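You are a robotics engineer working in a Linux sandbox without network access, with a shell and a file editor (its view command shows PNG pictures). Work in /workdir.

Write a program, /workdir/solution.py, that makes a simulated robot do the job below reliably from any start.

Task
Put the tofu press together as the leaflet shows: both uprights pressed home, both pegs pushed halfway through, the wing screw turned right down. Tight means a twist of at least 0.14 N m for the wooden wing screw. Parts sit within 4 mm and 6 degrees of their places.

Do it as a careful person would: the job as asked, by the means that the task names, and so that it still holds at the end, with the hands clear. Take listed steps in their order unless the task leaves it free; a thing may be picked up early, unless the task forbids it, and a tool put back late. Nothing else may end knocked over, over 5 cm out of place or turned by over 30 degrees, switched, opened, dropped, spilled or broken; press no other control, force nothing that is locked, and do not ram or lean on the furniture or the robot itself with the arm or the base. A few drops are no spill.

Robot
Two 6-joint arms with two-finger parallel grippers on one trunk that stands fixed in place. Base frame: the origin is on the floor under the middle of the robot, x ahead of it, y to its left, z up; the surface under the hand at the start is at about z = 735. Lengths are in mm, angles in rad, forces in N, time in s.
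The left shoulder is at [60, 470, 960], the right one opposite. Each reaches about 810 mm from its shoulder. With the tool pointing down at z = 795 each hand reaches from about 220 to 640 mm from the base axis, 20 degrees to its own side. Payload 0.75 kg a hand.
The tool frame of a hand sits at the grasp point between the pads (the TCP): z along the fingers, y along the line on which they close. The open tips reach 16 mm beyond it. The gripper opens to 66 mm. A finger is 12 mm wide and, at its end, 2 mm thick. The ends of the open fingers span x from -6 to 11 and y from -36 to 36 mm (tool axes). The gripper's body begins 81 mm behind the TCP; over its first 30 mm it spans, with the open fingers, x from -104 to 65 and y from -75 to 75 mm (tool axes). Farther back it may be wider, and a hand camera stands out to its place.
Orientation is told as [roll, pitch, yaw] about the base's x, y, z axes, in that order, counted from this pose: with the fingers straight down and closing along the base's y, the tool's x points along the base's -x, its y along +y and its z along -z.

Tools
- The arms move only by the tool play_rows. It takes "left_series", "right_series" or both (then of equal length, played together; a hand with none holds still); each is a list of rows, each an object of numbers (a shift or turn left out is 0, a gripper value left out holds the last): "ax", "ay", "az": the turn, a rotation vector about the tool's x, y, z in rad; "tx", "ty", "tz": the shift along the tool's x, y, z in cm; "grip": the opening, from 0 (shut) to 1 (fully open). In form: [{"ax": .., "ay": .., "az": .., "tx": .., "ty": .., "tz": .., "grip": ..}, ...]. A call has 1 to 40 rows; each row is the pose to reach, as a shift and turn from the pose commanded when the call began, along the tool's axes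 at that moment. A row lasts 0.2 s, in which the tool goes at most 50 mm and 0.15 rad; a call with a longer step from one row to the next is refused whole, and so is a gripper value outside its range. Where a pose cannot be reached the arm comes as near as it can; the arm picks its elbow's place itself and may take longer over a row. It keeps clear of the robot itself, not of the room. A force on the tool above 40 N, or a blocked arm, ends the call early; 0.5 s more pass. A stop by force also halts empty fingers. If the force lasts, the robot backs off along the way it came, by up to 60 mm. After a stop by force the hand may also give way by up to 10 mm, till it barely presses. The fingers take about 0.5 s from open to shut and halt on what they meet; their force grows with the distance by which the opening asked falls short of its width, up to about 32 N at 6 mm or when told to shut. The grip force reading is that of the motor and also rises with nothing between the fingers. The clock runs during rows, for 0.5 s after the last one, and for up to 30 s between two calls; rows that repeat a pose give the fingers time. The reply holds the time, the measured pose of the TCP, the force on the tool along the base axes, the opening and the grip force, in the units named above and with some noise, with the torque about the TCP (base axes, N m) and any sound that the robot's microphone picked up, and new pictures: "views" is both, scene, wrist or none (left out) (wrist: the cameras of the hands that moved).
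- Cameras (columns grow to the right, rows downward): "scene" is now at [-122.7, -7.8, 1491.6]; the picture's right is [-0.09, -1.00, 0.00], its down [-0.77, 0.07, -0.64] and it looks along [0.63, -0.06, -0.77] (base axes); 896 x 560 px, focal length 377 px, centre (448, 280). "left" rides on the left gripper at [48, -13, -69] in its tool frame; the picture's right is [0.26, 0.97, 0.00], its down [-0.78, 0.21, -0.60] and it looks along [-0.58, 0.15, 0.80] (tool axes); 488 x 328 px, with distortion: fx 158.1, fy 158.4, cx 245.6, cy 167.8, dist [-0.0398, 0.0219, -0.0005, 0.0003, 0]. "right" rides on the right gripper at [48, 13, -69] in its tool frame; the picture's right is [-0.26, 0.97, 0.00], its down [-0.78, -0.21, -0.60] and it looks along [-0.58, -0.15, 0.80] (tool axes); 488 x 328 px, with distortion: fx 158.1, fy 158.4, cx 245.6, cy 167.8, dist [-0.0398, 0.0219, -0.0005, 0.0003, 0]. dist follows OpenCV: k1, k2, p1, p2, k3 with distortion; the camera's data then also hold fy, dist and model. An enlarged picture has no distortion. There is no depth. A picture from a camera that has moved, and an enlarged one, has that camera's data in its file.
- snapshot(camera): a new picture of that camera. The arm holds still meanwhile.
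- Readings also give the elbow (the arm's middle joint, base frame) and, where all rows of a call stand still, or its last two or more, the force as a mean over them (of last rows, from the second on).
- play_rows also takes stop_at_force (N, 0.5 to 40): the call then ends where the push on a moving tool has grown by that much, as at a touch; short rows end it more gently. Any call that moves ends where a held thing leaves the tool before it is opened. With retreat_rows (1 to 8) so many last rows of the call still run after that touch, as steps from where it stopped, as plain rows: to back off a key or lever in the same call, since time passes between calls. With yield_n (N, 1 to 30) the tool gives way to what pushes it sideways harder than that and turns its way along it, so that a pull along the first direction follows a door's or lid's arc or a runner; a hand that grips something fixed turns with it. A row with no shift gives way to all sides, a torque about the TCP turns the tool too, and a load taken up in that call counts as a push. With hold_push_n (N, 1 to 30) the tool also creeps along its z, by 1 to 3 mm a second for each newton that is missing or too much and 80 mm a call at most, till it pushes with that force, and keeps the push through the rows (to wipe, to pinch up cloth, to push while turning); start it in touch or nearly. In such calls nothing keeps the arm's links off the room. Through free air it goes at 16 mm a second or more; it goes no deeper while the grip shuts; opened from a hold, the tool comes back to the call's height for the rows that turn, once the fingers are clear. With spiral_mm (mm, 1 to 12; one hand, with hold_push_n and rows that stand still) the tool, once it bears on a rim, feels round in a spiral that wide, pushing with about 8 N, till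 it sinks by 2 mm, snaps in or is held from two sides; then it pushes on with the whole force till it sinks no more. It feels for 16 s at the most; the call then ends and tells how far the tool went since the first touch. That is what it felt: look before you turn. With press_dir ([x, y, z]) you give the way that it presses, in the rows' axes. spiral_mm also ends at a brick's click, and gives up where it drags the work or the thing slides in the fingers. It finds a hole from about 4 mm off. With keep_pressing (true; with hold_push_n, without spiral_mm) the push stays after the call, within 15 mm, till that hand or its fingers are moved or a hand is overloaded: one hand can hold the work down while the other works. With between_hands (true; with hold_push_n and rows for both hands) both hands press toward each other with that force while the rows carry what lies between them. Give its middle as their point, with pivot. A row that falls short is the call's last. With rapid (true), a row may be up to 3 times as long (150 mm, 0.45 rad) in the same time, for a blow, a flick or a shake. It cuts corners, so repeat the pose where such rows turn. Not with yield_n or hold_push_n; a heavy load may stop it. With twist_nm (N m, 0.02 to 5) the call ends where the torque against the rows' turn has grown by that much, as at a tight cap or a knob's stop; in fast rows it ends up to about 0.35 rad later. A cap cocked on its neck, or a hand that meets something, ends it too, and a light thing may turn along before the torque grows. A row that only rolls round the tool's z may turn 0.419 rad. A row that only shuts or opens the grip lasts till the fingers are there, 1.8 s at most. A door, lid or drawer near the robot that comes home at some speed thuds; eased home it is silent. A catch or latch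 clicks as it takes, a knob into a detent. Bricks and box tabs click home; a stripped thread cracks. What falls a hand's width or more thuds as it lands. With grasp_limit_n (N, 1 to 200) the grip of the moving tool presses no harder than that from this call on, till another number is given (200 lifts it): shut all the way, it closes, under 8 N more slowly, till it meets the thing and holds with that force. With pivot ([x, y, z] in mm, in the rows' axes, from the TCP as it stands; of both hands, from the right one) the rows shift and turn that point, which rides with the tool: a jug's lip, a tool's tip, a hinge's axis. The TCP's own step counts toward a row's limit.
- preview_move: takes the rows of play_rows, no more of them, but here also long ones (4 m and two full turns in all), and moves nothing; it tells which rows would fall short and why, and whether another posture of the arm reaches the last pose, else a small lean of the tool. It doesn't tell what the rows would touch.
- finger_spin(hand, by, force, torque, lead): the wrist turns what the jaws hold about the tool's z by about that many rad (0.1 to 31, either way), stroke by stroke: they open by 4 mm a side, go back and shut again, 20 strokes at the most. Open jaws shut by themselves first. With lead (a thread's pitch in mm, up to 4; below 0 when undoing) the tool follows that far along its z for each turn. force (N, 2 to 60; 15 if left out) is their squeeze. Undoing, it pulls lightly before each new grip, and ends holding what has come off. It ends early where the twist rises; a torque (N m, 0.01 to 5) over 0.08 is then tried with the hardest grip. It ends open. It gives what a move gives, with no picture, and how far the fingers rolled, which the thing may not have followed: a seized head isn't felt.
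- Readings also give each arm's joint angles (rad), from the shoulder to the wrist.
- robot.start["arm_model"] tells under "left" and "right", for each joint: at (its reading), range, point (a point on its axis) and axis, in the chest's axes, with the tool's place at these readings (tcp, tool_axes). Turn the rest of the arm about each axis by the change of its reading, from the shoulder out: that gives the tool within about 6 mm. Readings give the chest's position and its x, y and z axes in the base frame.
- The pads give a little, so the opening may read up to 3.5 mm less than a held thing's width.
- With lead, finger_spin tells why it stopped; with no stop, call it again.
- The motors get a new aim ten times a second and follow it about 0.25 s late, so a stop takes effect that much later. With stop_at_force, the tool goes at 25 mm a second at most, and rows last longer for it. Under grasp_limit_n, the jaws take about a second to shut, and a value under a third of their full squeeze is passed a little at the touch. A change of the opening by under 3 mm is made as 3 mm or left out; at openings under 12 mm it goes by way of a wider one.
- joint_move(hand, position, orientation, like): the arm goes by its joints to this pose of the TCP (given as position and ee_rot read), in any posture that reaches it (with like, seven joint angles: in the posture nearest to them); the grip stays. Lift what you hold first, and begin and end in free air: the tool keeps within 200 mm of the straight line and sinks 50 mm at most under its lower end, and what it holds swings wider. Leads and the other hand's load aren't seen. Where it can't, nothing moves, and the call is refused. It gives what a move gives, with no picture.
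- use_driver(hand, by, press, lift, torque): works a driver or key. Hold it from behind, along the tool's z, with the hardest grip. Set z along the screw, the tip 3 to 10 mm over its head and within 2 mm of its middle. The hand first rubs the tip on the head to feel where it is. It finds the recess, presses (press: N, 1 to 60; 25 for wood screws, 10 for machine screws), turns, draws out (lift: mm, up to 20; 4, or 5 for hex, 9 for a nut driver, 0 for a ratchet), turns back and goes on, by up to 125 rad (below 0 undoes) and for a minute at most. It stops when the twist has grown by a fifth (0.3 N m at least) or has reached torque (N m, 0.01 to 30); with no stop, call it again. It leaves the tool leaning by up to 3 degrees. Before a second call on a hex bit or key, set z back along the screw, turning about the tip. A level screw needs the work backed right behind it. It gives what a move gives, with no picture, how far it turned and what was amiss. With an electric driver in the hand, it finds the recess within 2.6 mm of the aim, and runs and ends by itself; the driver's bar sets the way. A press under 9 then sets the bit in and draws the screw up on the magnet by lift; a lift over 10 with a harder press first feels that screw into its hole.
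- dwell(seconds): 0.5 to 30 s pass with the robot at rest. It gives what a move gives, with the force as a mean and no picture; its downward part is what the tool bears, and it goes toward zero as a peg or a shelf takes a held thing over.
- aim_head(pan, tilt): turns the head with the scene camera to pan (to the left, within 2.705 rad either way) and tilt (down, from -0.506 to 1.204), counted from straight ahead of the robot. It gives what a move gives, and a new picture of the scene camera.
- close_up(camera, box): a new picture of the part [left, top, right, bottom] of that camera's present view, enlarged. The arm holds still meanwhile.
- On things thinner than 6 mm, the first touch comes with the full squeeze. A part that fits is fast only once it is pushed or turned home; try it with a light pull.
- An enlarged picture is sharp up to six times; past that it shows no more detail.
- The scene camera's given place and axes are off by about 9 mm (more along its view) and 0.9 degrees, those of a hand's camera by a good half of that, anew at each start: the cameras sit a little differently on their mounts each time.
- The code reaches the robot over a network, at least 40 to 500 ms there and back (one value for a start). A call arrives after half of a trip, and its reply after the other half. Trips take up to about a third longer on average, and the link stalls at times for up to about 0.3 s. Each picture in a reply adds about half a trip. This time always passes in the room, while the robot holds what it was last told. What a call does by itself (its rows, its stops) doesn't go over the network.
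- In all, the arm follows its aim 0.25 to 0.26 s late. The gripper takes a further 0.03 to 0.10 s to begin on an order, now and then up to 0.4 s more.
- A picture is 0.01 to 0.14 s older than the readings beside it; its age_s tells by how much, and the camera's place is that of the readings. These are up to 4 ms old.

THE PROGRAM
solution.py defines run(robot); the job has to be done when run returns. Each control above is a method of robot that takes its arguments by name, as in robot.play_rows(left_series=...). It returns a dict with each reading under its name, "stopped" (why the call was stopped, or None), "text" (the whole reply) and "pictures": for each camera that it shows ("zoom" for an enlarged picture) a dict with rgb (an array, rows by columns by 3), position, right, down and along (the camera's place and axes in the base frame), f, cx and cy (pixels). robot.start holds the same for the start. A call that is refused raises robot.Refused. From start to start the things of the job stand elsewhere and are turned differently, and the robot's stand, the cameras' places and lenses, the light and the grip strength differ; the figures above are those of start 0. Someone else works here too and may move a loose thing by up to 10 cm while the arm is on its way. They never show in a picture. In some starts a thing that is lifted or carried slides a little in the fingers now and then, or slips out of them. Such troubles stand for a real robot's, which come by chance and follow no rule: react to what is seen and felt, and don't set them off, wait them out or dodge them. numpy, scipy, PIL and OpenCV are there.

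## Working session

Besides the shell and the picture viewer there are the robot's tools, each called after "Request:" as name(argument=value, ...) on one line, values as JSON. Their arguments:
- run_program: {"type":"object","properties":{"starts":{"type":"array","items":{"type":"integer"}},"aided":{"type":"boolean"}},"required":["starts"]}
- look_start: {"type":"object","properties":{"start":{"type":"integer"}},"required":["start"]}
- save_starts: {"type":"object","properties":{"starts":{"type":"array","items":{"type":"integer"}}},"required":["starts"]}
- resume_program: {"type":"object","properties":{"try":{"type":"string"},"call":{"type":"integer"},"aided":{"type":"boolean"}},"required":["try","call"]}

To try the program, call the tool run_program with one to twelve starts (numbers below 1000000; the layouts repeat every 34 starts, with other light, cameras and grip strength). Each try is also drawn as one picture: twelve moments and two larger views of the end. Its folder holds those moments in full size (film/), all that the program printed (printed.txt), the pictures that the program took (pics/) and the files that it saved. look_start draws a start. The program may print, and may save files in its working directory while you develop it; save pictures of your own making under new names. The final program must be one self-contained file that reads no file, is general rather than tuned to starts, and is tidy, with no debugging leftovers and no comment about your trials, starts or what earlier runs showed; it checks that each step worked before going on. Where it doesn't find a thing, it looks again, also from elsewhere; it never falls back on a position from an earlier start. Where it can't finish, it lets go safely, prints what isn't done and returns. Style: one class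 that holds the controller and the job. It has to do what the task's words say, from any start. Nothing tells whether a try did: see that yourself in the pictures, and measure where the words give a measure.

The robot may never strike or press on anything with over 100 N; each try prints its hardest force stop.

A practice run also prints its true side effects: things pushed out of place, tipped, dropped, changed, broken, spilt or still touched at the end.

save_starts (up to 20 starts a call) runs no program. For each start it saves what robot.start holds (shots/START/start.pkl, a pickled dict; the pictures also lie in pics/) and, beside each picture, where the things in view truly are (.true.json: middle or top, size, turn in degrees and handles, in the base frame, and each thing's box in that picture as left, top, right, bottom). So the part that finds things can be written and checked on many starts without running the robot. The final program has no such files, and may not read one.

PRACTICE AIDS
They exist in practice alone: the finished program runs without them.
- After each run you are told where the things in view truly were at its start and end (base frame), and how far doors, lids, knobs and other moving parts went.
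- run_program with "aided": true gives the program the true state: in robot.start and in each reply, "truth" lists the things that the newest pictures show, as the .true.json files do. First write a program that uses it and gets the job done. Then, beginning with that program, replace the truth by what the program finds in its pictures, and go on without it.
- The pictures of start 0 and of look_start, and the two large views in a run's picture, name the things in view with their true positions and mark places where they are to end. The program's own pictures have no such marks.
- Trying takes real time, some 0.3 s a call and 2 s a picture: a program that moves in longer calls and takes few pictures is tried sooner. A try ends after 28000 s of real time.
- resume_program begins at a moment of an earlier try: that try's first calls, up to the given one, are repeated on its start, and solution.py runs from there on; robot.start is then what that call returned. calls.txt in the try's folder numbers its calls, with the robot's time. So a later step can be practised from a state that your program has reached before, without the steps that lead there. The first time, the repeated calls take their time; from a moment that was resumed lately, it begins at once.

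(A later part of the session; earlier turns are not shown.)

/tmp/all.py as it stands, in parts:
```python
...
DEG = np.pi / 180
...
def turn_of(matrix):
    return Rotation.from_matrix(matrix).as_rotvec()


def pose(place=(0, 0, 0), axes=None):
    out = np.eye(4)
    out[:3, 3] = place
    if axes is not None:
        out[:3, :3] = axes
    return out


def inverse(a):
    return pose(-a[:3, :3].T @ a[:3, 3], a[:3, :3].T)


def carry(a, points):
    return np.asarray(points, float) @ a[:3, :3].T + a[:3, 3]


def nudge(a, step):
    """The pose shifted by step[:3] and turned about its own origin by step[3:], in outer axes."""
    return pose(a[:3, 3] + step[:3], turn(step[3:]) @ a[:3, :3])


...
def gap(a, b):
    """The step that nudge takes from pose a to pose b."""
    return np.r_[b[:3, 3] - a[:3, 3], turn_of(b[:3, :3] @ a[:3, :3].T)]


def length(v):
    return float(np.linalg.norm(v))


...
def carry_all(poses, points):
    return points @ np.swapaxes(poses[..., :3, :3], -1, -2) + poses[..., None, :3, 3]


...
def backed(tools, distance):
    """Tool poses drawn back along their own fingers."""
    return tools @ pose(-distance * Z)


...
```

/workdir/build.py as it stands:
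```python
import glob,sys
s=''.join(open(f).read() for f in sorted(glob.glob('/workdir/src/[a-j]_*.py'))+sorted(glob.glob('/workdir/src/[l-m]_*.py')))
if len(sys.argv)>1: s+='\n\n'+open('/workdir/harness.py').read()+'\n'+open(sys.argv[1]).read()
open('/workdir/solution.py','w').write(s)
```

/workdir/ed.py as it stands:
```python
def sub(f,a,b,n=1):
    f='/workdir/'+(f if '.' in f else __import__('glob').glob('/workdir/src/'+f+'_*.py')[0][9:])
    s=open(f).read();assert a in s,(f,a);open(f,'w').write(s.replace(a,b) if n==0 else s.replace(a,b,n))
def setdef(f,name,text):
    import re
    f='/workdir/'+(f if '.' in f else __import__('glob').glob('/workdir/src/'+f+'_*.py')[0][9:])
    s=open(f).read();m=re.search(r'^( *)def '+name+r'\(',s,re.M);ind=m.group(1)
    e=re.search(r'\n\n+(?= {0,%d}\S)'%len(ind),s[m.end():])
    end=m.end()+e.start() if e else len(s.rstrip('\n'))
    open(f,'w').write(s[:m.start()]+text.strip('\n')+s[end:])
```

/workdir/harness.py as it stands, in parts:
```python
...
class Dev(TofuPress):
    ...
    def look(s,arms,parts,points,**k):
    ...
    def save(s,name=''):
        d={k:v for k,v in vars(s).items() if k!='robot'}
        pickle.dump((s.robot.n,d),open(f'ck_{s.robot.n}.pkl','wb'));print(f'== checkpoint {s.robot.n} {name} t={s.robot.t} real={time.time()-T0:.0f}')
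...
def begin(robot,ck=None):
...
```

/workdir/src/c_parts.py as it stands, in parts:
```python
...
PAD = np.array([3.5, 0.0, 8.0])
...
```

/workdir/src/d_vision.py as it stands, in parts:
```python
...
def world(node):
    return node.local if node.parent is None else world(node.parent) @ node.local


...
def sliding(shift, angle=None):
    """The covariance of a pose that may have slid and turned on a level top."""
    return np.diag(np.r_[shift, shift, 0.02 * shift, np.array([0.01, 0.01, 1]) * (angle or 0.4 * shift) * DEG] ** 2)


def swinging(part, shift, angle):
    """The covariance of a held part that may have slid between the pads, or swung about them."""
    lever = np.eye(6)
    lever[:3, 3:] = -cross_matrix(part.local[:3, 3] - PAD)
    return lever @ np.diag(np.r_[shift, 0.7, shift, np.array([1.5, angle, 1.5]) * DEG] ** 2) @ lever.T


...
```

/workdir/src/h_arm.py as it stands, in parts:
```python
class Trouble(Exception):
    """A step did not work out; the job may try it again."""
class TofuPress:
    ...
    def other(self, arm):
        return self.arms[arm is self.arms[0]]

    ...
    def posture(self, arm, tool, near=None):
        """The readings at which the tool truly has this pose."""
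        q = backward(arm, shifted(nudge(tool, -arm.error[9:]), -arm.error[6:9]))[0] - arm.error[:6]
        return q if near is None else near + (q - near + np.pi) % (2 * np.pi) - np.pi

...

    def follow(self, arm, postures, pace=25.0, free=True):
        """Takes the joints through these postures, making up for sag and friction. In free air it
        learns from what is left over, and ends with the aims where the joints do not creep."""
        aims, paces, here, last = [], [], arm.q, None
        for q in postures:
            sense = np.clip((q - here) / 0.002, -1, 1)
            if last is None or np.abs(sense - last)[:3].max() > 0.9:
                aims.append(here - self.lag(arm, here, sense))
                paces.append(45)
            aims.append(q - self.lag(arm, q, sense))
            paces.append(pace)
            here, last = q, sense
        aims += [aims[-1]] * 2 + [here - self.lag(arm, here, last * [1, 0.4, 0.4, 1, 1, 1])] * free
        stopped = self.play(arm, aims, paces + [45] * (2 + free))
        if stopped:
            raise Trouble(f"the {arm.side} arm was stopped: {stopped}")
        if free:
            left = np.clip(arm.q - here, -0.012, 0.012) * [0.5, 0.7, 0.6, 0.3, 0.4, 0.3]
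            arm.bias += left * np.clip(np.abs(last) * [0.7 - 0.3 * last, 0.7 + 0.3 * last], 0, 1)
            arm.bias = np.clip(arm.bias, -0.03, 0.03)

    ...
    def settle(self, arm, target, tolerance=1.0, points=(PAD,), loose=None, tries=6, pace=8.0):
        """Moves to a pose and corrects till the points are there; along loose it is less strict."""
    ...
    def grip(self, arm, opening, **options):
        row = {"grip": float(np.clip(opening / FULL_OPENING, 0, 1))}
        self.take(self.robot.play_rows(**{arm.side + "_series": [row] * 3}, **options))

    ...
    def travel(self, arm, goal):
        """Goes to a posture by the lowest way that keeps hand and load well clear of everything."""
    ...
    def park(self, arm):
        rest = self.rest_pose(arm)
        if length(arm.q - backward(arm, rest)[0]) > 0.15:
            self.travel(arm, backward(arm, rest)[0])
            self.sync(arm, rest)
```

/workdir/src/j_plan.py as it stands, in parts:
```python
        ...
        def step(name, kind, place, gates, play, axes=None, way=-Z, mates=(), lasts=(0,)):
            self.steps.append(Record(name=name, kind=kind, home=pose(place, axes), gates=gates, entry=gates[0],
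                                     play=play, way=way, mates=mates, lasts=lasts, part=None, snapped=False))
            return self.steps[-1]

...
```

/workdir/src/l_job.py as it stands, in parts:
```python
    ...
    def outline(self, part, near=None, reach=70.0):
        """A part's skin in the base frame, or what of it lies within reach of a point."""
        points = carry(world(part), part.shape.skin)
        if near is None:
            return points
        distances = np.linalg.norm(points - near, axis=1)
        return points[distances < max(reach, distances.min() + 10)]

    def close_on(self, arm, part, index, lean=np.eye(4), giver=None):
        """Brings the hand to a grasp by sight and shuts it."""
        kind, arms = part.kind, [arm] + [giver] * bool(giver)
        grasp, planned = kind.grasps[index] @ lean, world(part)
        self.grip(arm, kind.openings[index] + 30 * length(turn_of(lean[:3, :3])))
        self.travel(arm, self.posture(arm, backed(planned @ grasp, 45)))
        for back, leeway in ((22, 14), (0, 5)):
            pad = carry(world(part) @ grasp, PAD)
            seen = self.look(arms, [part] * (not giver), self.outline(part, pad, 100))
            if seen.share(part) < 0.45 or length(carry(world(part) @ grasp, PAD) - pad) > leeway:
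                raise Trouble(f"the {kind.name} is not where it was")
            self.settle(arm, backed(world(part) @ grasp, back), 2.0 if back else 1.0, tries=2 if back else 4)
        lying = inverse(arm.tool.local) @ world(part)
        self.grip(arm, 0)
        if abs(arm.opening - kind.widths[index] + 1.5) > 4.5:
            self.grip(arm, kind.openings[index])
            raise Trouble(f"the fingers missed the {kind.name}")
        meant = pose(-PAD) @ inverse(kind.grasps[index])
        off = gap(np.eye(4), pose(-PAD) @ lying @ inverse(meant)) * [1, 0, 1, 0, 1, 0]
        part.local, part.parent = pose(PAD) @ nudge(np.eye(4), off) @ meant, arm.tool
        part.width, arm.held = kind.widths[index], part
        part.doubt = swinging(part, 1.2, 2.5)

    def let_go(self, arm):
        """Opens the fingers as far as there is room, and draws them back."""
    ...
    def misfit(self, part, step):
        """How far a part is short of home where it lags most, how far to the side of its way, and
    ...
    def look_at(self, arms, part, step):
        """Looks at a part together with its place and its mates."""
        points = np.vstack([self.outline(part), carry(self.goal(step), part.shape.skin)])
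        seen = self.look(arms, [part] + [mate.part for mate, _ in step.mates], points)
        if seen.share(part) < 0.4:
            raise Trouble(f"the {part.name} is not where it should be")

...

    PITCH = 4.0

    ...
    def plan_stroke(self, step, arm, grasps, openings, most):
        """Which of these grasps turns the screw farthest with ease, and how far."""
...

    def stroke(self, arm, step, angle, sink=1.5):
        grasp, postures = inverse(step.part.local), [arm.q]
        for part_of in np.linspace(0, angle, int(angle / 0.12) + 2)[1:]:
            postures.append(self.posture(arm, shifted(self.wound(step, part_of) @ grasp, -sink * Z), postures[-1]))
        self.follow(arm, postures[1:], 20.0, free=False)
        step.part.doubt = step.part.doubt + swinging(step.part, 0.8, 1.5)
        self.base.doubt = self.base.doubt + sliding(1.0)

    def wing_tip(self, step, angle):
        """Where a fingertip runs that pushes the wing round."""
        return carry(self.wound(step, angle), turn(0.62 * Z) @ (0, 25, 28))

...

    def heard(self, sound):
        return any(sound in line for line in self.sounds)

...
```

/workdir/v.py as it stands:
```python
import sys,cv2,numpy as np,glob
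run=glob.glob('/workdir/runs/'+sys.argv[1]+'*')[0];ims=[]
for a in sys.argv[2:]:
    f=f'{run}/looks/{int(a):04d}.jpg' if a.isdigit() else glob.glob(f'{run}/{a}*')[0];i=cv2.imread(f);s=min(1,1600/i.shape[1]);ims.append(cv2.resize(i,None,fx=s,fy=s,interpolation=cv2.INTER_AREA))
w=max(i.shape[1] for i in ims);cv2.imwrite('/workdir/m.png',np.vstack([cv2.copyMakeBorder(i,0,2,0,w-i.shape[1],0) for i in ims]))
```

Request:
resume_program(try="018_start18", call=676)

```text
start 18: the program ran to its end; ended at 1330 s after 26 calls; force stops 0; side effects: none; picture: runs/019_start18/film.png
truly, at the start (base frame, mm): long mould side middle [575.0, 270.0, 780.0], turned -90.0 degrees; short mould side middle [460.0, 270.0, 777.0], turned -90.0 degrees; locking peg middle [335.0, -230.0, 761.0], turned -90.0 degrees; long mould side middle [520.0, 270.0, 780.0], turned -90.0 degrees; short mould side middle [405.0, 270.0, 777.0], turned -90.0 degrees; locking peg middle [335.0, -285.0, 761.0], turned -90.0 degrees; pressing plate middle [455.0, -275.0, 766.0], turned -90.0 degrees; pressure block middle [393.0, -377.0, 775.0], turned 17.0 degrees; press beam middle [568.0, -335.0, 759.0], turned -90.0 degrees; press upright middle [359.0, 400.0, 760.0], turned 174.0 degrees; press upright middle [274.0, 309.0, 760.0], turned 170.0 degrees; wooden wing screw middle [485.0, -479.0, 762.0], turned -24.0 degrees; tofu press board middle [440.0, -30.0, 753.0], turned -90.0 degrees; tofu press base middle [490.0, -30.0, 759.0], turned -90.0 degrees; tofu press leaflet middle [749.0, -16.0, 868.0], turned -92.0 degrees
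truly, at the end (base frame, mm): long mould side middle [432.0, -74.0, 798.0], turned -90.0 degrees; short mould side middle [482.0, -8.0, 801.0], turned 1.0 degrees; locking peg middle [482.0, 35.0, 876.0], turned 89.0 degrees; long mould side middle [533.0, -72.0, 798.0], turned -90.0 degrees; short mould side middle [483.0, -138.0, 801.0], turned -179.0 degrees; locking peg middle [475.0, -182.0, 876.0], turned -88.0 degrees; pressing plate middle [482.0, -73.0, 790.0], turned -90.0 degrees; pressure block middle [482.0, -74.0, 809.0], turned 112.0 degrees; press beam middle [483.0, -74.0, 859.0], turned -90.0 degrees; press upright middle [483.0, 35.0, 824.0], turned 90.0 degrees; press upright middle [484.0, -181.0, 824.0], turned 90.0 degrees; wooden wing screw middle [483.0, -74.0, 892.0], turned 5.0 degrees; tofu press base middle [483.0, -73.0, 759.0], turned -90.0 degrees; tofu press board middle [440.0, -30.0, 753.0], turned -90.0 degrees; tofu press leaflet middle [749.0, -16.0, 868.0], turned -92.0 degrees; five-dot tile middle [289.0, 660.0, 740.0], turned 0.0 degrees
  wing screw: out 20.0 lag 20.1 aside 0.2 askew 0.8 at [491.02 -34.9  892.2 ]
   heading 14.9180896640263 [-5.  -3.6  6.4] [-0.03 -0.03 -0.17] [490.17 -34.88 771.15] 676
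0.65 0.729224293754962
  wing screw: out 20.0 lag 20.1 aside 0.7 askew 0.8 at [490.92 -34.12 892.18]
   heading -21.902981389164136 [ -6.5 -15.4   4.3] [-0.08 -0.04  0.3 ] [490.17 -34.88 771.15] 677
  look 679 base 1.00 0.1mm/0.0 | tool 0.5mm/0.2 | beam 0.3mm/0.1 0.94 | wing screw 0.2mm/1.1 0.85 (2.7s)
  wing screw: out 20.0 lag 20.1 aside 0.7 askew 1.0 at [490.53 -34.52 892.14]
   heading -22.653835744056096 [ -6.5 -15.4   4.3] [-0.08 -0.04  0.3 ] [490.25 -34.81 771.15] 679
  look 685 base 1.00 0.1mm/0.0 | tool 0.1mm/0.1 | wing screw 0.3mm/0.3 0.87 | beam 0.2mm/0.1 0.96 (3.7s)
  wing screw: out 20.0 lag 20.1 aside 0.8 askew 1.0 at [490.35 -34.34 892.16]
   heading -22.7545982319005 [ 2.9  5.3 -4.3] [0.08 0.02 0.19] [490.22 -34.86 771.16] 685
== checkpoint 685 released t=1280.0 real=30
  look 690 base 0.92 0.1mm/0.0 | tool 0.8mm/0.1 | wing screw 0.1mm/0.1 0.84 | beam 0.1mm/0.0 0.97 (2.9s)
tilt 28.28526686675279
  wing screw: out 15.9 lag 15.9 aside 0.0 askew 0.0 at [491.08 -34.33 888.04]
   heading -22.70924019713917 [-1.5 -0.9  0. ] [-0.17  0.05  0.04] [490.21 -34.92 771.16] 694
  look 696 base 0.14 1.4mm/0.1 | tool 0.3mm/0.1 | wing screw 0.0mm/0.0 0.00 (3.1s)
  wing screw: out 15.9 lag 15.9 aside 0.0 askew 0.0 at [491.66 -35.57 888.05]
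   heading -22.797521656516103 [-1.5 -0.9  0. ] [-0.17  0.05  0.04] [490.79 -36.15 771.17] 696
== checkpoint 696  t=1312.0 real=63
  wing screw: out 11.9 lag 11.9 aside 0.0 askew 0.0 at [491.66 -35.57 884.05]
   heading -22.79752165651571 [-9.1 -9.2 -1.4] [ 0.16 -0.24 -0.02] [490.79 -36.15 771.17] 697
  look 699 base 0.20 1.3mm/0.1 | tool 0.2mm/0.0 | wing screw 0.0mm/2.4 0.12 (3.1s)
  wing screw: out 11.9 lag 11.9 aside 0.0 askew 0.0 at [491.87 -34.32 884.02]
   heading -20.49841340315221 [-9.1 -9.2 -1.4] [ 0.16 -0.24 -0.02] [491.01 -34.9  771.16] 699
== checkpoint 699  t=1320.6 real=74
  wing screw: out 7.9 lag 7.9 aside 0.0 askew 0.0 at [491.88 -34.32 880.02]
   heading -20.49841340315185 [-4.4 -5.3 -1.1] [ 0.13 -0.09 -0.01] [491.01 -34.9  771.16] 700
  look 702 base 0.26 0.2mm/0.3 | tool 0.3mm/0.0 | wing screw 0.0mm/0.0 0.12 (3.1s)
  wing screw: out 7.9 lag 7.9 aside 0.0 askew 0.0 at [492.05 -34.36 880.01]
   heading -20.811947258791506 [-4.4 -5.3 -1.1] [ 0.13 -0.09 -0.01] [491.18 -34.93 771.15] 702
== checkpoint 702  t=1329.6 real=88
```

```bash
cd /workdir; python3 v.py 019 679 690 696
```

```text
(no output)
```

View /workdir/m.png

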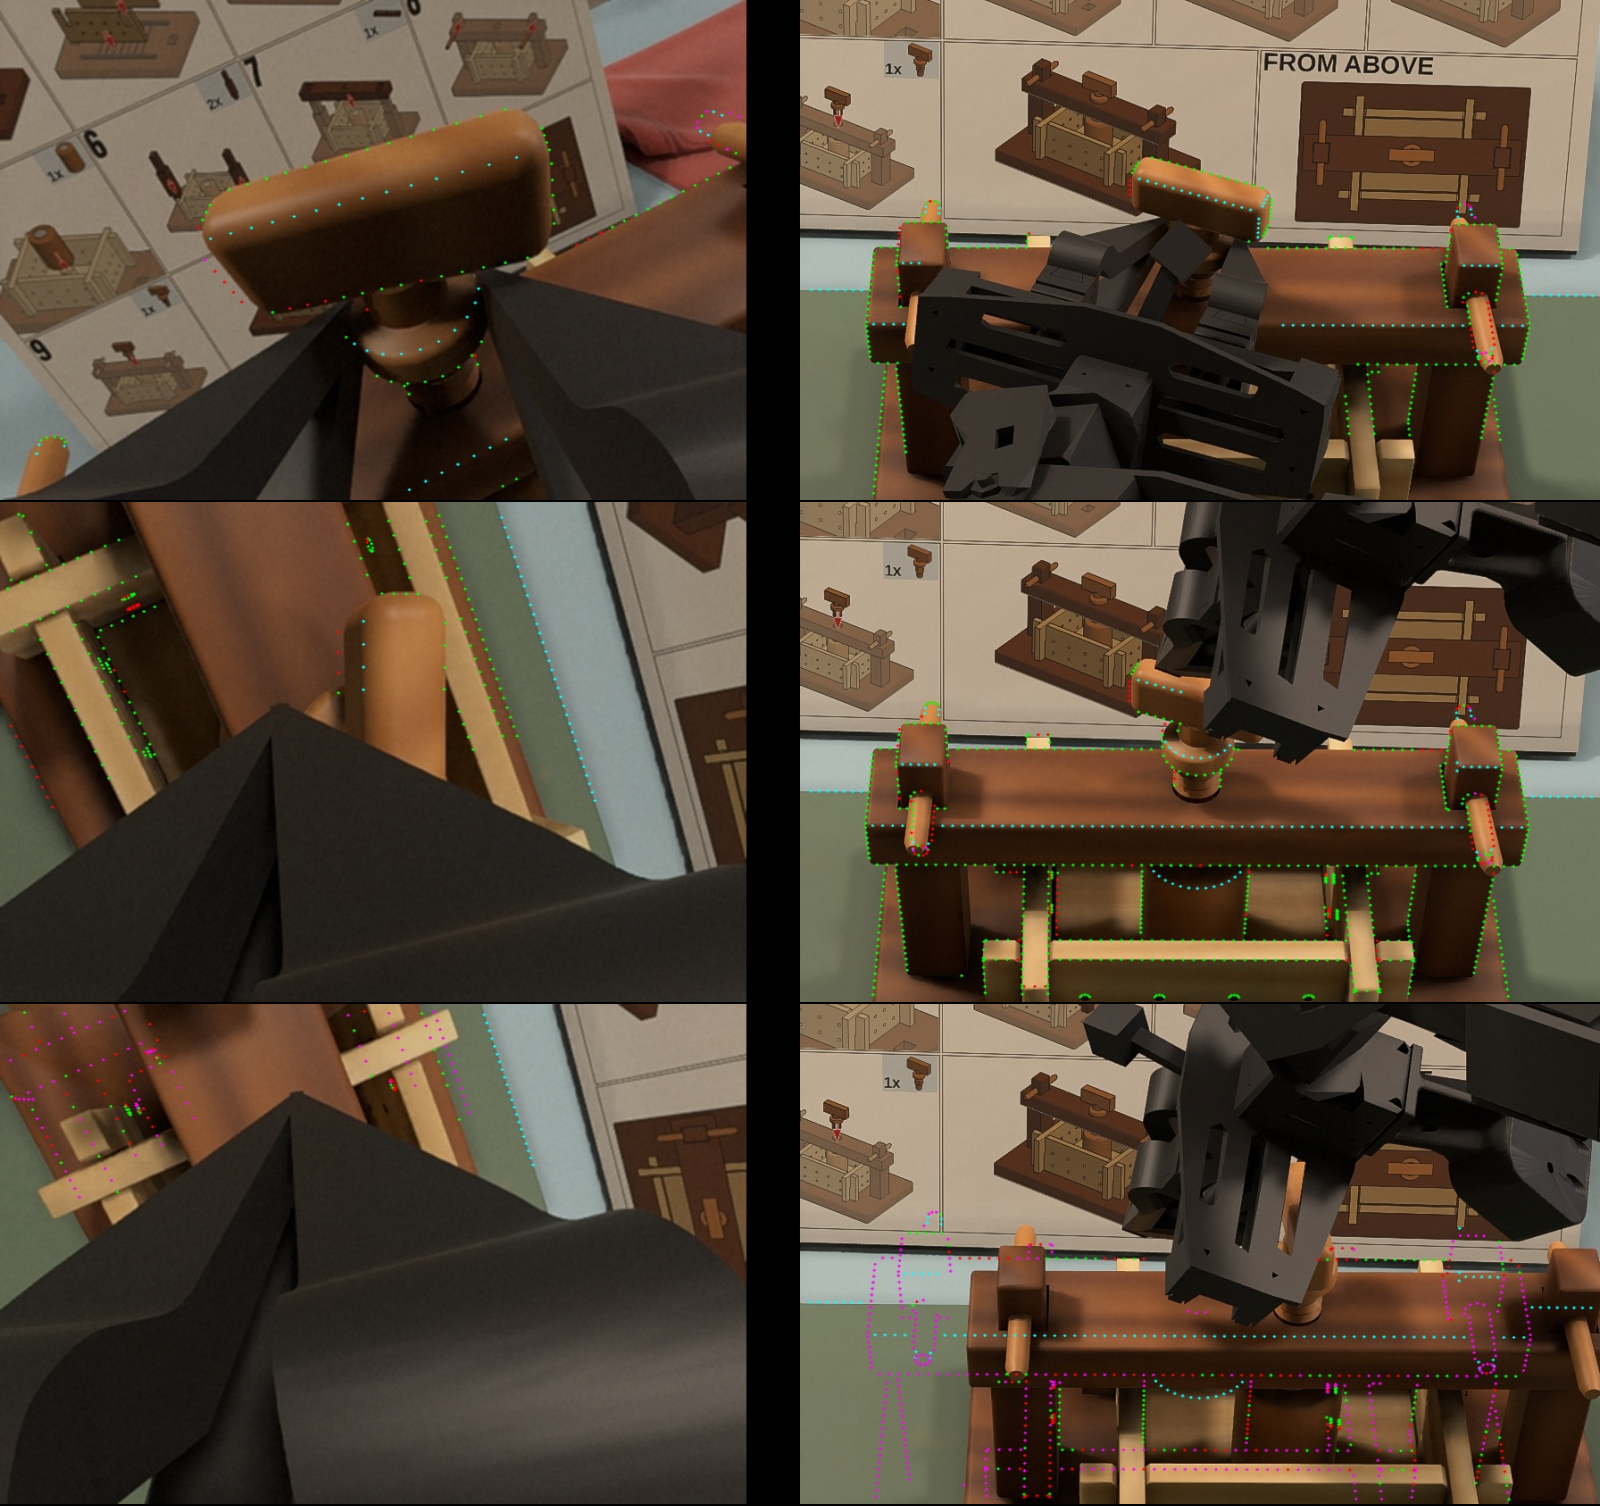

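```bash
cd /workdir; python3 - <<'E'
from ed import *
import re
s=open('src/l_job.py').read();i=s.index('    def wing_tip(');j=s.index('    def heard(');open('src/l_job.py','w').write(s[:i]+s[j:])
sub('h','def follow(self, arm, postures, pace=25.0, free=True):','def follow(self, arm, postures, pace=25.0, free=True, **options):')
sub('h','paces + [45] * (2 + free))','paces + [45] * (2 + free), **options)')
sub('l','def stroke(self, arm, step, angle, sink=1.5):','def stroke(self, arm, step, angle, sink=1.5, **options):')
sub('l','self.follow(arm, postures[1:], 20.0, free=False)','self.follow(arm, postures[1:], 20.0, free=False, **options)')
sub('l','''    def heard(self''','''    def take_wing(self, step, most):
        """Takes the screw by its wing where a long stroke can follow."""
        part, kind = step.part, step.kind
        pads = carry_all(kind.grasps, PAD[None])[:, 0]
        wings = np.nonzero((pads[:, 2] > 20) & (np.abs(pads[:, 1]) < 1) & (kind.grasps[:, 2, 2] < -0.1))[0]
        plans = [self.plan_stroke(step, arm, kind.grasps[wings], kind.openings[wings], most) for arm in self.arms]
        plan = max(plans, key=lambda p: p.merit + 3 * (length(p.arm.tool.local[:3, 3] - world(part)[:3, 3]) < 120))
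        if not np.isfinite(plan.merit):
            raise Trouble("the wing screw is out of reach")
        arm, index = plan.arm, wings[plan.index]
        self.park(self.other(arm))
        self.close_on(arm, part, index, looks=1)
        return plan

    def heard(self''')
setdef('l','close_on','''
    def close_on(self, arm, part, index, lean=np.eye(4), giver=None, looks=2):
        """Brings the hand to a grasp by sight and shuts it."""
        kind, arms = part.kind, [arm] + [giver] * bool(giver)
        grasp = kind.grasps[index] @ lean
        opening = kind.openings[index] + 30 * length(turn_of(lean[:3, :3]))
        if abs(opening - arm.opening) > 3:
            self.grip(arm, opening)
        self.travel(arm, self.posture(arm, backed(world(part) @ grasp, 45 if looks > 1 else 32)))
        for back, leeway in ((22, 14), (0, 5))[-looks:]:
            pad = carry(world(part) @ grasp, PAD)
            seen = self.look(arms, [part] * (not giver), self.outline(part, pad, 100))
            if seen.share(part) < 0.45 or length(carry(world(part) @ grasp, PAD) - pad) > leeway:
                raise Trouble(f"the {kind.name} is not where it was")
            self.settle(arm, backed(world(part) @ grasp, back), 2.0 if back else 1.0, tries=2 if back else 4)
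        lying = inverse(arm.tool.local) @ world(part)
        self.grip(arm, 0)
        if abs(arm.opening - kind.widths[index] + 1.5) > 4.5:
            self.grip(arm, kind.openings[index])
            raise Trouble(f"the fingers missed the {kind.name}")
        meant = pose(-PAD) @ inverse(kind.grasps[index])
        off = gap(np.eye(4), pose(-PAD) @ lying @ inverse(meant)) * [1, 0, 1, 0, 1, 0]
        part.local, part.parent = pose(PAD) @ nudge(np.eye(4), off) @ meant, arm.tool
        part.width, arm.held = kind.widths[index], part
        part.doubt = swinging(part, 1.2, 2.5)
''')
E
cat > x4.py <<'E'
def run(robot):
    c=begin(robot,'019_start18/ck_685.pkl');st=c.steps[11];part=st.part;c.log2=[]
    def rep(arm):
        w=world(part);b=c.base.local;m=c.misfit(part,st);print(f'   {c.robot.n} out {m.out:.1f} aside {m.aside:.1f} askew {m.askew/DEG:.1f} heading {np.arctan2(w[1,0],w[0,0])/DEG:.0f} base',b[:2,3],f'{np.arctan2(b[1,0],b[0,0])/DEG:.1f}',arm.force,arm.torque,f'tz {arm.torque@arm.tool.local[:3,2]:.2f} gap {arm.opening}')
    for k in range(24):
        out=c.misfit(part,st).out
        if out<3.2: break
        p=c.take_wing(st,min(2.9,(out-2)/c.PITCH*6.28));arm=p.arm;print(k,arm.side,f'w{part.width} angle {p.angle/DEG:.0f} tilt {np.arccos(-arm.tool.local[2,2])/DEG:.0f}');rep(arm)
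        try: c.stroke(arm,st,p.angle,twist_nm=0.25)
        except Trouble as t: print(t)
        rep(arm);c.let_go(arm)
    c.save()
    pickle.dump(c.log2,open('log2.pkl','wb'))
E
python3 build.py x4.py
```

```text
(no output)
```

Request:
resume_program(try="019_start18", call=685)

```text
start 18: the program ran to its end; ended at 1713 s after 162 calls; force stops 0; side effects: none; picture: runs/020_start18/film.png
truly, at the start (base frame, mm): long mould side middle [575.0, 270.0, 780.0], turned -90.0 degrees; short mould side middle [460.0, 270.0, 777.0], turned -90.0 degrees; locking peg middle [335.0, -230.0, 761.0], turned -90.0 degrees; long mould side middle [520.0, 270.0, 780.0], turned -90.0 degrees; short mould side middle [405.0, 270.0, 777.0], turned -90.0 degrees; locking peg middle [335.0, -285.0, 761.0], turned -90.0 degrees; pressing plate middle [455.0, -275.0, 766.0], turned -90.0 degrees; pressure block middle [393.0, -377.0, 775.0], turned 17.0 degrees; press beam middle [568.0, -335.0, 759.0], turned -90.0 degrees; press upright middle [359.0, 400.0, 760.0], turned 174.0 degrees; press upright middle [274.0, 309.0, 760.0], turned 170.0 degrees; wooden wing screw middle [485.0, -479.0, 762.0], turned -24.0 degrees; tofu press board middle [440.0, -30.0, 753.0], turned -90.0 degrees; tofu press base middle [490.0, -30.0, 759.0], turned -90.0 degrees; tofu press leaflet middle [749.0, -16.0, 868.0], turned -92.0 degrees
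truly, at the end (base frame, mm): long mould side middle [442.0, -30.0, 798.0], turned -90.0 degrees; short mould side middle [491.0, 35.0, 801.0], turned 1.0 degrees; locking peg middle [491.0, 78.0, 876.0], turned 89.0 degrees; long mould side middle [542.0, -29.0, 798.0], turned -90.0 degrees; short mould side middle [492.0, -94.0, 801.0], turned -179.0 degrees; locking peg middle [484.0, -138.0, 876.0], turned -87.0 degrees; pressing plate middle [491.0, -30.0, 790.0], turned -89.0 degrees; pressure block middle [491.0, -30.0, 809.0], turned 112.0 degrees; press beam middle [492.0, -29.0, 859.0], turned -90.0 degrees; press upright middle [491.0, 79.0, 824.0], turned 90.0 degrees; press upright middle [493.0, -137.0, 824.0], turned 90.0 degrees; wooden wing screw middle [492.0, -29.0, 876.0], turned -18.0 degrees; tofu press base middle [492.0, -29.0, 759.0], turned -90.0 degrees; tofu press board middle [440.0, -30.0, 753.0], turned -90.0 degrees; tofu press leaflet middle [749.0, -16.0, 868.0], turned -92.0 degrees; five-dot tile middle [289.0, 660.0, 740.0], turned 0.0 degrees
1.9 aside 0.3 askew 0.7 heading 165 base [490.16 -34.75] 0.1 [-4.7 -3.3 -0.4] [ 0.22 -0.17 -0.16] tz 0.06 gap 12.9
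   766 out 10.6 aside 0.5 askew 0.1 heading 73 base [490.16 -34.75] 0.1 [-10.6 -16.6   0.4] [ 0.1  -0.19  0.22] tz -0.07 gap 12.9
  look 774 base 0.85 0.7mm/0.0 | tool 0.4mm/0.1 | wing screw 0.6mm/1.4 0.77 (2.7s)
7 right w54.0 angle 83 tilt 41
   777 out 10.9 aside 0.6 askew 1.6 heading 73 base [489.42 -34.7 ] 0.1 [ 4.   2.  -1.1] [0.19 0.13 0.07] tz 0.07 gap 52.9
   778 out 9.7 aside 1.0 askew 0.7 heading -10 base [489.42 -34.7 ] 0.1 [ -8.5 -14.    0.9] [-0.04 -0.15  0.21] tz -0.17 gap 52.9
  look 786 base 0.93 0.3mm/0.0 | tool 0.3mm/0.1 | wing screw 0.5mm/1.1 0.88 (2.9s)
8 right w15.0 angle 92 tilt 40
   791 out 9.6 aside 1.4 askew 0.9 heading -10 base [489.72 -34.73] 0.0 [2.7 1.7 0.6] [ 0.2  -0.05 -0.07] tz 0.05 gap 12.9
   792 out 8.2 aside 0.3 askew 0.2 heading -102 base [489.72 -34.73] 0.0 [ -9.3 -15.1   0.6] [ 0.11 -0.14  0.26] tz -0.11 gap 12.9
  look 800 base 0.93 0.2mm/0.0 | tool 0.4mm/0.2 | wing screw 0.8mm/1.7 0.81 (3.0s)
9 right w54.0 angle 92 tilt 40
   804 out 8.7 aside 0.3 askew 0.9 heading -101 base [489.53 -34.82] -0.0 [10.2  7.9 -0.4] [-0.21  0.1   0.16] tz -0.09 gap 52.9
   805 out 7.2 aside 0.7 askew 0.5 heading 168 base [489.53 -34.82] -0.0 [ -8.1 -14.    0.2] [-0.05 -0.27  0.22] tz -0.16 gap 52.9
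  look 813 base 0.93 0.3mm/0.0 | tool 0.5mm/0.0 | wing screw 0.5mm/1.7 0.85 (2.8s)
10 right w15.0 angle 92 tilt 40
   815 out 7.7 aside 1.6 askew 0.9 heading 167 base [489.81 -34.77] 0.0 [-0.6  0.2 -0.7] [ 0.07 -0.12 -0.17] tz 0.07 gap 12.9
   816 out 6.2 aside 0.4 askew 0.2 heading 75 base [489.81 -34.77] 0.0 [ -8.5 -15.5   0.4] [ 0.13 -0.17  0.18] tz -0.03 gap 12.9
  look 824 base 0.92 0.2mm/0.0 | tool 0.5mm/0.1 | wing screw 0.9mm/1.2 0.77 (2.8s)
11 right w54.0 angle 92 tilt 41
   828 out 6.3 aside 1.0 askew 1.3 heading 75 base [489.59 -34.7 ] 0.1 [ 3.8  3.7 -0.3] [ 0.07  0.03 -0.08] tz 0.09 gap 52.9
   829 out 5.3 aside 0.8 askew 0.1 heading -17 base [489.59 -34.7 ] 0.1 [ -8.2 -15.5   0.3] [ 0.09 -0.22  0.2 ] tz -0.06 gap 52.9
  look 837 base 0.85 0.1mm/0.0 | tool 0.4mm/0.1 | wing screw 1.8mm/0.5 0.83 (2.7s)
12 right w15.0 angle 92 tilt 41
   842 out 4.1 aside 1.3 askew 0.6 heading -17 base [489.49 -34.64] 0.1 [6.  4.4 1.7] [-0.07  0.23  0.14] tz 0.02 gap 12.9
   843 out 2.9 aside 0.8 askew 0.1 heading -109 base [489.49 -34.64] 0.1 [-10.  -15.8   1. ] [ 0.1  -0.18  0.19] tz -0.05 gap 12.9
== checkpoint 847  t=1713.2 real=883
```

```bash
cd /workdir; cut -c1-200 runs/020_start18/printed.txt | head -50
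```

```text
  look 689 base 0.97 0.1mm/0.0 | tool 0.8mm/0.3 | wing screw 0.4mm/0.6 0.84 (3.1s)
0 right w15.0 angle 83 tilt 39
   691 out 19.8 aside 0.3 askew 1.1 heading -22 base [490.2  -34.93] 0.1 [-0.5 -0.8  0.8] [ 0.16 -0.05 -0.04] tz 0.04 gap 12.9
   692 out 18.7 aside 0.9 askew 0.1 heading -105 base [490.2  -34.93] 0.1 [ -7.2 -11.3   1.2] [0.12 0.18 0.11] tz -0.04 gap 12.9
  look 700 base 0.94 0.2mm/0.0 | tool 0.9mm/0.1 | wing screw 0.9mm/0.9 0.78 (3.4s)
1 right w54.0 angle 92 tilt 40
   705 out 18.7 aside 1.4 askew 0.8 heading -105 base [490.03 -35.1 ] 0.1 [-2.6 -1.9 -0.2] [ 0.29 -0.07 -0.08] tz 0.07 gap 52.9
   706 out 17.2 aside 0.6 askew 0.1 heading 163 base [490.03 -35.1 ] 0.1 [-11.9 -16.8  -0.1] [ 0.14 -0.18  0.21] tz -0.04 gap 52.9
  look 714 base 0.94 0.1mm/0.1 | tool 0.4mm/0.2 | wing screw 0.8mm/1.0 0.86 (3.3s)
2 right w15.0 angle 83 tilt 40
   718 out 16.7 aside 0.7 askew 0.8 heading 163 base [490.11 -35.06] -0.0 [-6.7 -5.1 -0.5] [ 0.21 -0.14 -0.17] tz 0.09 gap 12.9
   719 out 15.8 aside 0.7 askew 0.3 heading 80 base [490.11 -35.06] -0.0 [ -8.8 -13.8  -0.2] [ 0.14 -0.16  0.21] tz -0.06 gap 12.9
  look 727 base 0.91 0.2mm/0.1 | tool 0.4mm/0.2 | wing screw 0.7mm/1.0 0.80 (2.2s)
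3 right w54.0 angle 92 tilt 41
   732 out 15.9 aside 0.3 askew 1.1 heading 81 base [489.97 -35.14] 0.1 [ 2.4  0.8 -0.4] [-0.18  0.14  0.16] tz -0.05 gap 52.9
   733 out 14.5 aside 0.9 askew 0.4 heading -12 base [489.97 -35.14] 0.1 [ -9.2 -15.   -0.2] [0.32 0.03 0.22] tz 0.03 gap 52.9
  look 741 base 0.93 0.2mm/0.1 | tool 0.3mm/0.1 | wing screw 1.0mm/0.9 0.86 (1.9s)
4 right w15.0 angle 92 tilt 40
   743 out 14.4 aside 0.7 askew 0.8 heading -12 base [490.11 -34.94] 0.0 [-6.7 -7.1 -0.9] [0.13 0.18 0.05] tz 0.09 gap 12.9
   744 out 13.0 aside 0.7 askew 0.4 heading -104 base [490.11 -34.94] 0.0 [ -9.8 -16.7   0.2] [ 0.09 -0.12  0.2 ] tz -0.08 gap 12.9
  look 752 base 0.92 0.1mm/0.1 | tool 0.4mm/0.1 | wing screw 0.8mm/1.6 0.82 (2.9s)
5 right w54.0 angle 92 tilt 41
   754 out 13.4 aside 0.6 askew 1.3 heading -104 base [490.11 -34.87] 0.1 [-9.3 -6.3  0.1] [ 0.24 -0.17 -0.16] tz 0.05 gap 52.9
   755 out 12.5 aside 0.4 askew 0.4 heading 165 base [490.11 -34.87] 0.1 [ -9.9 -16.3   0.3] [-0.01 -0.23  0.22] tz -0.14 gap 52.9
  look 763 base 0.91 0.1mm/0.0 | tool 0.3mm/0.1 | wing screw 0.8mm/1.2 0.87 (2.6s)
6 right w15.0 angle 92 tilt 40
   765 out 11.9 aside 0.3 askew 0.7 heading 165 base [490.16 -34.75] 0.1 [-4.7 -3.3 -0.4] [ 0.22 -0.17 -0.16] tz 0.06 gap 12.9
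   766 out 10.6 aside 0.5 askew 0.1 heading 73 base [490.16 -34.75] 0.1 [-10.6 -16.6   0.4] [ 0.1  -0.19  0.22] tz -0.07 gap 12.9
  look 774 base 0.85 0.7mm/0.0 | tool 0.4mm/0.1 | wing screw 0.6mm/1.4 0.77 (2.7s)
7 right w54.0 angle 83 tilt 41
   777 out 10.9 aside 0.6 askew 1.6 heading 73 base [489.42 -34.7 ] 0.1 [ 4.   2.  -1.1] [0.19 0.13 0.07] tz 0.07 gap 52.9
   778 out 9.7 aside 1.0 askew 0.7 heading -10 base [489.42 -34.7 ] 0.1 [ -8.5 -14.    0.9] [-0.04 -0.15  0.21] tz -0.17 gap 52.9
  look 786 base 0.93 0.3mm/0.0 | tool 0.3mm/0.1 | wing screw 0.5mm/1.1 0.88 (2.9s)
8 right w15.0 angle 92 tilt 40
   791 out 9.6 aside 1.4 askew 0.9 heading -10 base [489.72 -34.73] 0.0 [2.7 1.7 0.6] [ 0.2  -0.05 -0.07] tz 0.05 gap 12.9
   792 out 8.2 aside 0.3 askew 0.2 heading -102 base [489.72 -34.73] 0.0 [ -9.3 -15.1   0.6] [ 0.11 -0.14  0.26] tz -0.11 gap 12.9
  look 800 base 0.93 0.2mm/0.0 | tool 0.4mm/0.2 | wing screw 0.8mm/1.7 0.81 (3.0s)
9 right w54.0 angle 92 tilt 40
   804 out 8.7 aside 0.3 askew 0.9 heading -101 base [489.53 -34.82] -0.0 [10.2  7.9 -0.4] [-0.21  0.1   0.16] tz -0.09 gap 52.9
   805 out 7.2 aside 0.7 askew 0.5 heading 168 base [489.53 -34.82] -0.0 [ -8.1 -14.    0.2] [-0.05 -0.27  0.22] tz -0.16 gap 52.9
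  look 813 base 0.93 0.3mm/0.0 | tool 0.5mm/0.0 | wing screw 0.5mm/1.7 0.85 (2.8s)
10 right w15.0 angle 92 tilt 40
   815 out 7.7 aside 1.6 askew 0.9 heading 167 base [489.81 -34.77] 0.0 [-0.6  0.2 -0.7] [ 0.07 -0.12 -0.17] tz 0.07 gap 12.9
   816 out 6.2 aside 0.4 askew 0.2 heading 75 base [489.81 -34.77] 0.0 [ -8.5 -15.5   0.4] [ 0.13 -0.17  0.18] tz -0.03 gap 12.9
  look 824 base 0.92 0.2mm/0.0 | tool 0.5mm/0.1 | wing screw 0.9mm/1.2 0.77 (2.8s)
11 right w54.0 angle 92 tilt 41
   828 out 6.3 aside 1.0 askew 1.3 heading 75 base [489.59 -34.7 ] 0.1 [ 3.8  3.7 -0.3] [ 0.07  0.03 -0.08] tz 0.09 gap 52.9
   829 out 5.3 aside 0.8 askew 0.1 heading -17 base [489.59 -34.7 ] 0.1 [ -8.2 -15.5   0.3] [ 0.09 -0.22  0.2 ] tz -0.06 gap 52.9
  look 837 base 0.85 0.1mm/0.0 | tool 0.4mm/0.1 | wing screw 1.8mm/0.5 0.83 (2.7s)
12 right w15.0 angle 92 tilt 41
```

```bash
cd /workdir; python3 - <<'E'
from ed import *
sub('l','PITCH = 4.0','PITCH = 5.0')
E
cat > x4.py <<'E'
def run(robot):
    c=begin(robot,'020_start18/ck_847.pkl');st=c.steps[11];part=st.part;c.log2=[]
    def rep(arm):
        w=world(part);b=c.base.local;m=c.misfit(part,st);print(f'   {c.robot.n} out {m.out:.1f} heading {np.arctan2(w[1,0],w[0,0])/DEG:.1f} base',b[:2,3],f'{np.arctan2(b[1,0],b[0,0])/DEG:.1f} beam {world(c.steps[8].part)[2,3]:.1f}',arm.force,arm.torque,f'tz {arm.torque@arm.tool.local[:3,2]:.2f} gap {arm.opening}')
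    def see(arm):
        c.base.doubt=c.base.doubt+sliding(1.5,4);c.look_at([arm],part,st);rep(arm)
    for k in range(6):
        p=c.take_wing(st,1.6);arm=p.arm;print(k,arm.side,f'w{part.width} angle {p.angle/DEG:.0f} tilt {np.arccos(-arm.tool.local[2,2])/DEG:.0f}');rep(arm);c.save()
        try: c.stroke(arm,st,p.angle,twist_nm=0.25)
        except Trouble as t: print(t);rep(arm);see(arm);break
        rep(arm);see(arm)
        if abs(c.base.local[1,0])>.03: break
        c.let_go(arm)
    c.let_go(arm);p=c.take_wing(st,1.6);arm=p.arm;print(f'w{part.width}');rep(arm);c.save()
    for k in range(7):
        c.stroke(arm,st,5*DEG);rep(arm);see(arm)
    pickle.dump(c.log2,open('log2.pkl','wb'))
E
python3 build.py x4.py
```

```text
(no output)
```

Request:
resume_program(try="020_start18", call=847)

```text
start 18: the program crashed; ended at 1842 s after 53 calls; force stops 0; side effects: none; picture: runs/021_start18/film.png
truly, at the start (base frame, mm): long mould side middle [575.0, 270.0, 780.0], turned -90.0 degrees; short mould side middle [460.0, 270.0, 777.0], turned -90.0 degrees; locking peg middle [335.0, -230.0, 761.0], turned -90.0 degrees; long mould side middle [520.0, 270.0, 780.0], turned -90.0 degrees; short mould side middle [405.0, 270.0, 777.0], turned -90.0 degrees; locking peg middle [335.0, -285.0, 761.0], turned -90.0 degrees; pressing plate middle [455.0, -275.0, 766.0], turned -90.0 degrees; pressure block middle [393.0, -377.0, 775.0], turned 17.0 degrees; press beam middle [568.0, -335.0, 759.0], turned -90.0 degrees; press upright middle [359.0, 400.0, 760.0], turned 174.0 degrees; press upright middle [274.0, 309.0, 760.0], turned 170.0 degrees; wooden wing screw middle [485.0, -479.0, 762.0], turned -24.0 degrees; tofu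 press board middle [440.0, -30.0, 753.0], turned -90.0 degrees; tofu press base middle [490.0, -30.0, 759.0], turned -90.0 degrees; tofu press leaflet middle [749.0, -16.0, 868.0], turned -92.0 degrees
truly, at the end (base frame, mm): long mould side middle [438.0, -24.0, 798.0], turned -94.0 degrees; short mould side middle [492.0, 38.0, 801.0], turned -3.0 degrees; locking peg middle [494.0, 81.0, 876.0], turned 86.0 degrees; long mould side middle [538.0, -30.0, 798.0], turned -94.0 degrees; short mould side middle [483.0, -92.0, 801.0], turned 176.0 degrees; locking peg middle [473.0, -134.0, 876.0], turned -92.0 degrees; pressing plate middle [487.0, -27.0, 790.0], turned -94.0 degrees; pressure block middle [487.0, -27.0, 809.0], turned 107.0 degrees; press beam middle [488.0, -26.0, 859.0], turned -95.0 degrees; press upright middle [496.0, 81.0, 824.0], turned 85.0 degrees; press upright middle [480.0, -134.0, 824.0], turned 86.0 degrees; wooden wing screw middle [488.0, -26.0, 873.0], turned 100.0 degrees; tofu press base middle [488.0, -27.0, 759.0], turned -94.0 degrees; tofu press board middle [440.0, -30.0, 753.0], turned -90.0 degrees; tofu press leaflet middle [749.0, -16.0, 868.0], turned -92.0 degrees; five-dot tile middle [289.0, 660.0, 740.0], turned 0.0 degrees
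 0. ] [-0.28  0.17  0.16] tz -0.08 gap 52.9
== checkpoint 854  t=1732.2 real=32
   855 out 2.1 heading 169.6 base [489.63 -34.67] 0.1 beam 859.0 [ -9.1 -14.3   1.3] [-0.04 -0.21  0.24] tz -0.18 gap 52.9
  look 857 base 1.00 0.2mm/0.0 | tool 0.7mm/0.1 | beam 0.3mm/0.2 0.86 | wing screw 1.3mm/0.8 0.80 (4.4s)
   857 out 2.6 heading 169.7 base [489.78 -34.61] 0.1 beam 858.8 [ -9.1 -14.3   1.3] [-0.04 -0.21  0.24] tz -0.18 gap 52.9
  look 865 base 0.94 0.1mm/0.0 | tool 0.3mm/0.1 | wing screw 1.2mm/1.4 0.85 (2.5s)
1 right w15.0 angle 92 tilt 40
   867 out 2.1 heading 170.1 base [489.83 -34.64] 0.0 beam 858.8 [-2.9 -3.3 -0.5] [ 0.12 -0.12 -0.11] tz 0.02 gap 12.9
== checkpoint 867  t=1762.6 real=95
   868 out 0.5 heading 79.0 base [489.83 -34.64] 0.0 beam 858.8 [ -9.6 -14.8   0.7] [ 0.14 -0.15  0.2 ] tz -0.05 gap 12.9
  look 870 base 1.00 0.1mm/0.0 | tool 0.6mm/0.1 | beam 0.3mm/0.0 0.84 | wing screw 2.0mm/2.0 0.72 (4.0s)
   870 out -1.2 heading 77.9 base [489.81 -34.53] 0.0 beam 858.7 [ -9.6 -14.8   0.7] [ 0.14 -0.15  0.2 ] tz -0.05 gap 12.9
  look 878 base 0.94 0.1mm/0.0 | tool 0.7mm/0.1 | wing screw 1.8mm/1.7 0.76 (3.0s)
2 right w54.0 angle 92 tilt 40
   883 out 0.3 heading 79.1 base [489.88 -34.62] 0.0 beam 858.7 [-4.4 -3.4  0.6] [ 0.14 -0.16 -0.17] tz 0.04 gap 52.9
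== checkpoint 883  t=1801.0 real=157
   884 out -2.8 heading -12.0 base [489.88 -34.62] 0.0 beam 858.7 [-11.6 -17.5   2. ] [ 0.18 -0.15  0.28] tz -0.08 gap 53.1
  look 886 base 0.99 1.4mm/0.9 | tool 0.3mm/0.1 | beam 0.3mm/0.2 0.94 | wing screw 0.3mm/0.2 0.74 (4.7s)
   886 out -3.1 heading -11.9 base [488.87 -33.7 ] -0.9 beam 858.8 [-11.6 -17.5   2. ] [ 0.18 -0.15  0.28] tz -0.08 gap 53.1
  look 894 base 0.87 0.1mm/0.0 | tool 0.4mm/0.2 | wing screw 1.4mm/0.8 0.51 (3.4s)
Traceback (most recent call last):
  File "solution.py", line 1910, in run
    p=c.take_wing(st,1.6);arm=p.arm;print(k,arm.side,f'w{part.width} angle {p.angle/DEG:.0f} tilt {np.arccos(-arm.tool.local[2,2])/DEG:.0f}');rep(arm);c.save()
  File "solution.py", line 1806, in take_wing
    self.close_on(arm, part, index, looks=1)
    ~~~~~~~~~~~~~^^^^^^^^^^^^^^^^^^^^^^^^^^^
  File "solution.py", line 1583, in close_on
    raise Trouble(f"the fingers missed the {kind.name}")
<run_path>.Trouble: the fingers missed the wing screw
```

```bash
cd /workdir; cut -c1-200 runs/021_start18/printed.txt | grep -v '^  look' | head -60
```

```text
0 right w54.0 angle 83 tilt 41
   854 out 3.2 heading -109.1 base [489.63 -34.67] 0.1 beam 859.0 [9.9 7.2 0. ] [-0.28  0.17  0.16] tz -0.08 gap 52.9
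== checkpoint 854  t=1732.2 real=32
   855 out 2.1 heading 169.6 base [489.63 -34.67] 0.1 beam 859.0 [ -9.1 -14.3   1.3] [-0.04 -0.21  0.24] tz -0.18 gap 52.9
   857 out 2.6 heading 169.7 base [489.78 -34.61] 0.1 beam 858.8 [ -9.1 -14.3   1.3] [-0.04 -0.21  0.24] tz -0.18 gap 52.9
1 right w15.0 angle 92 tilt 40
   867 out 2.1 heading 170.1 base [489.83 -34.64] 0.0 beam 858.8 [-2.9 -3.3 -0.5] [ 0.12 -0.12 -0.11] tz 0.02 gap 12.9
== checkpoint 867  t=1762.6 real=95
   868 out 0.5 heading 79.0 base [489.83 -34.64] 0.0 beam 858.8 [ -9.6 -14.8   0.7] [ 0.14 -0.15  0.2 ] tz -0.05 gap 12.9
   870 out -1.2 heading 77.9 base [489.81 -34.53] 0.0 beam 858.7 [ -9.6 -14.8   0.7] [ 0.14 -0.15  0.2 ] tz -0.05 gap 12.9
2 right w54.0 angle 92 tilt 40
   883 out 0.3 heading 79.1 base [489.88 -34.62] 0.0 beam 858.7 [-4.4 -3.4  0.6] [ 0.14 -0.16 -0.17] tz 0.04 gap 52.9
== checkpoint 883  t=1801.0 real=157
   884 out -2.8 heading -12.0 base [489.88 -34.62] 0.0 beam 858.7 [-11.6 -17.5   2. ] [ 0.18 -0.15  0.28] tz -0.08 gap 53.1
   886 out -3.1 heading -11.9 base [488.87 -33.7 ] -0.9 beam 858.8 [-11.6 -17.5   2. ] [ 0.18 -0.15  0.28] tz -0.08 gap 53.1
Traceback (most recent call last):
  File "solution.py", line 1910, in run
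    p=c.take_wing(st,1.6);arm=p.arm;print(k,arm.side,f'w{part.width} angle {p.angle/DEG:.0f} tilt {np.arccos(-arm.tool.local[2,2])/DEG:.0f}');rep(arm);c.save()
  File "solution.py", line 1806, in take_wing
    self.close_on(arm, part, index, looks=1)
    ~~~~~~~~~~~~~^^^^^^^^^^^^^^^^^^^^^^^^^^^
  File "solution.py", line 1583, in close_on
    raise Trouble(f"the fingers missed the {kind.name}")
<run_path>.Trouble: the fingers missed the wing screw
```

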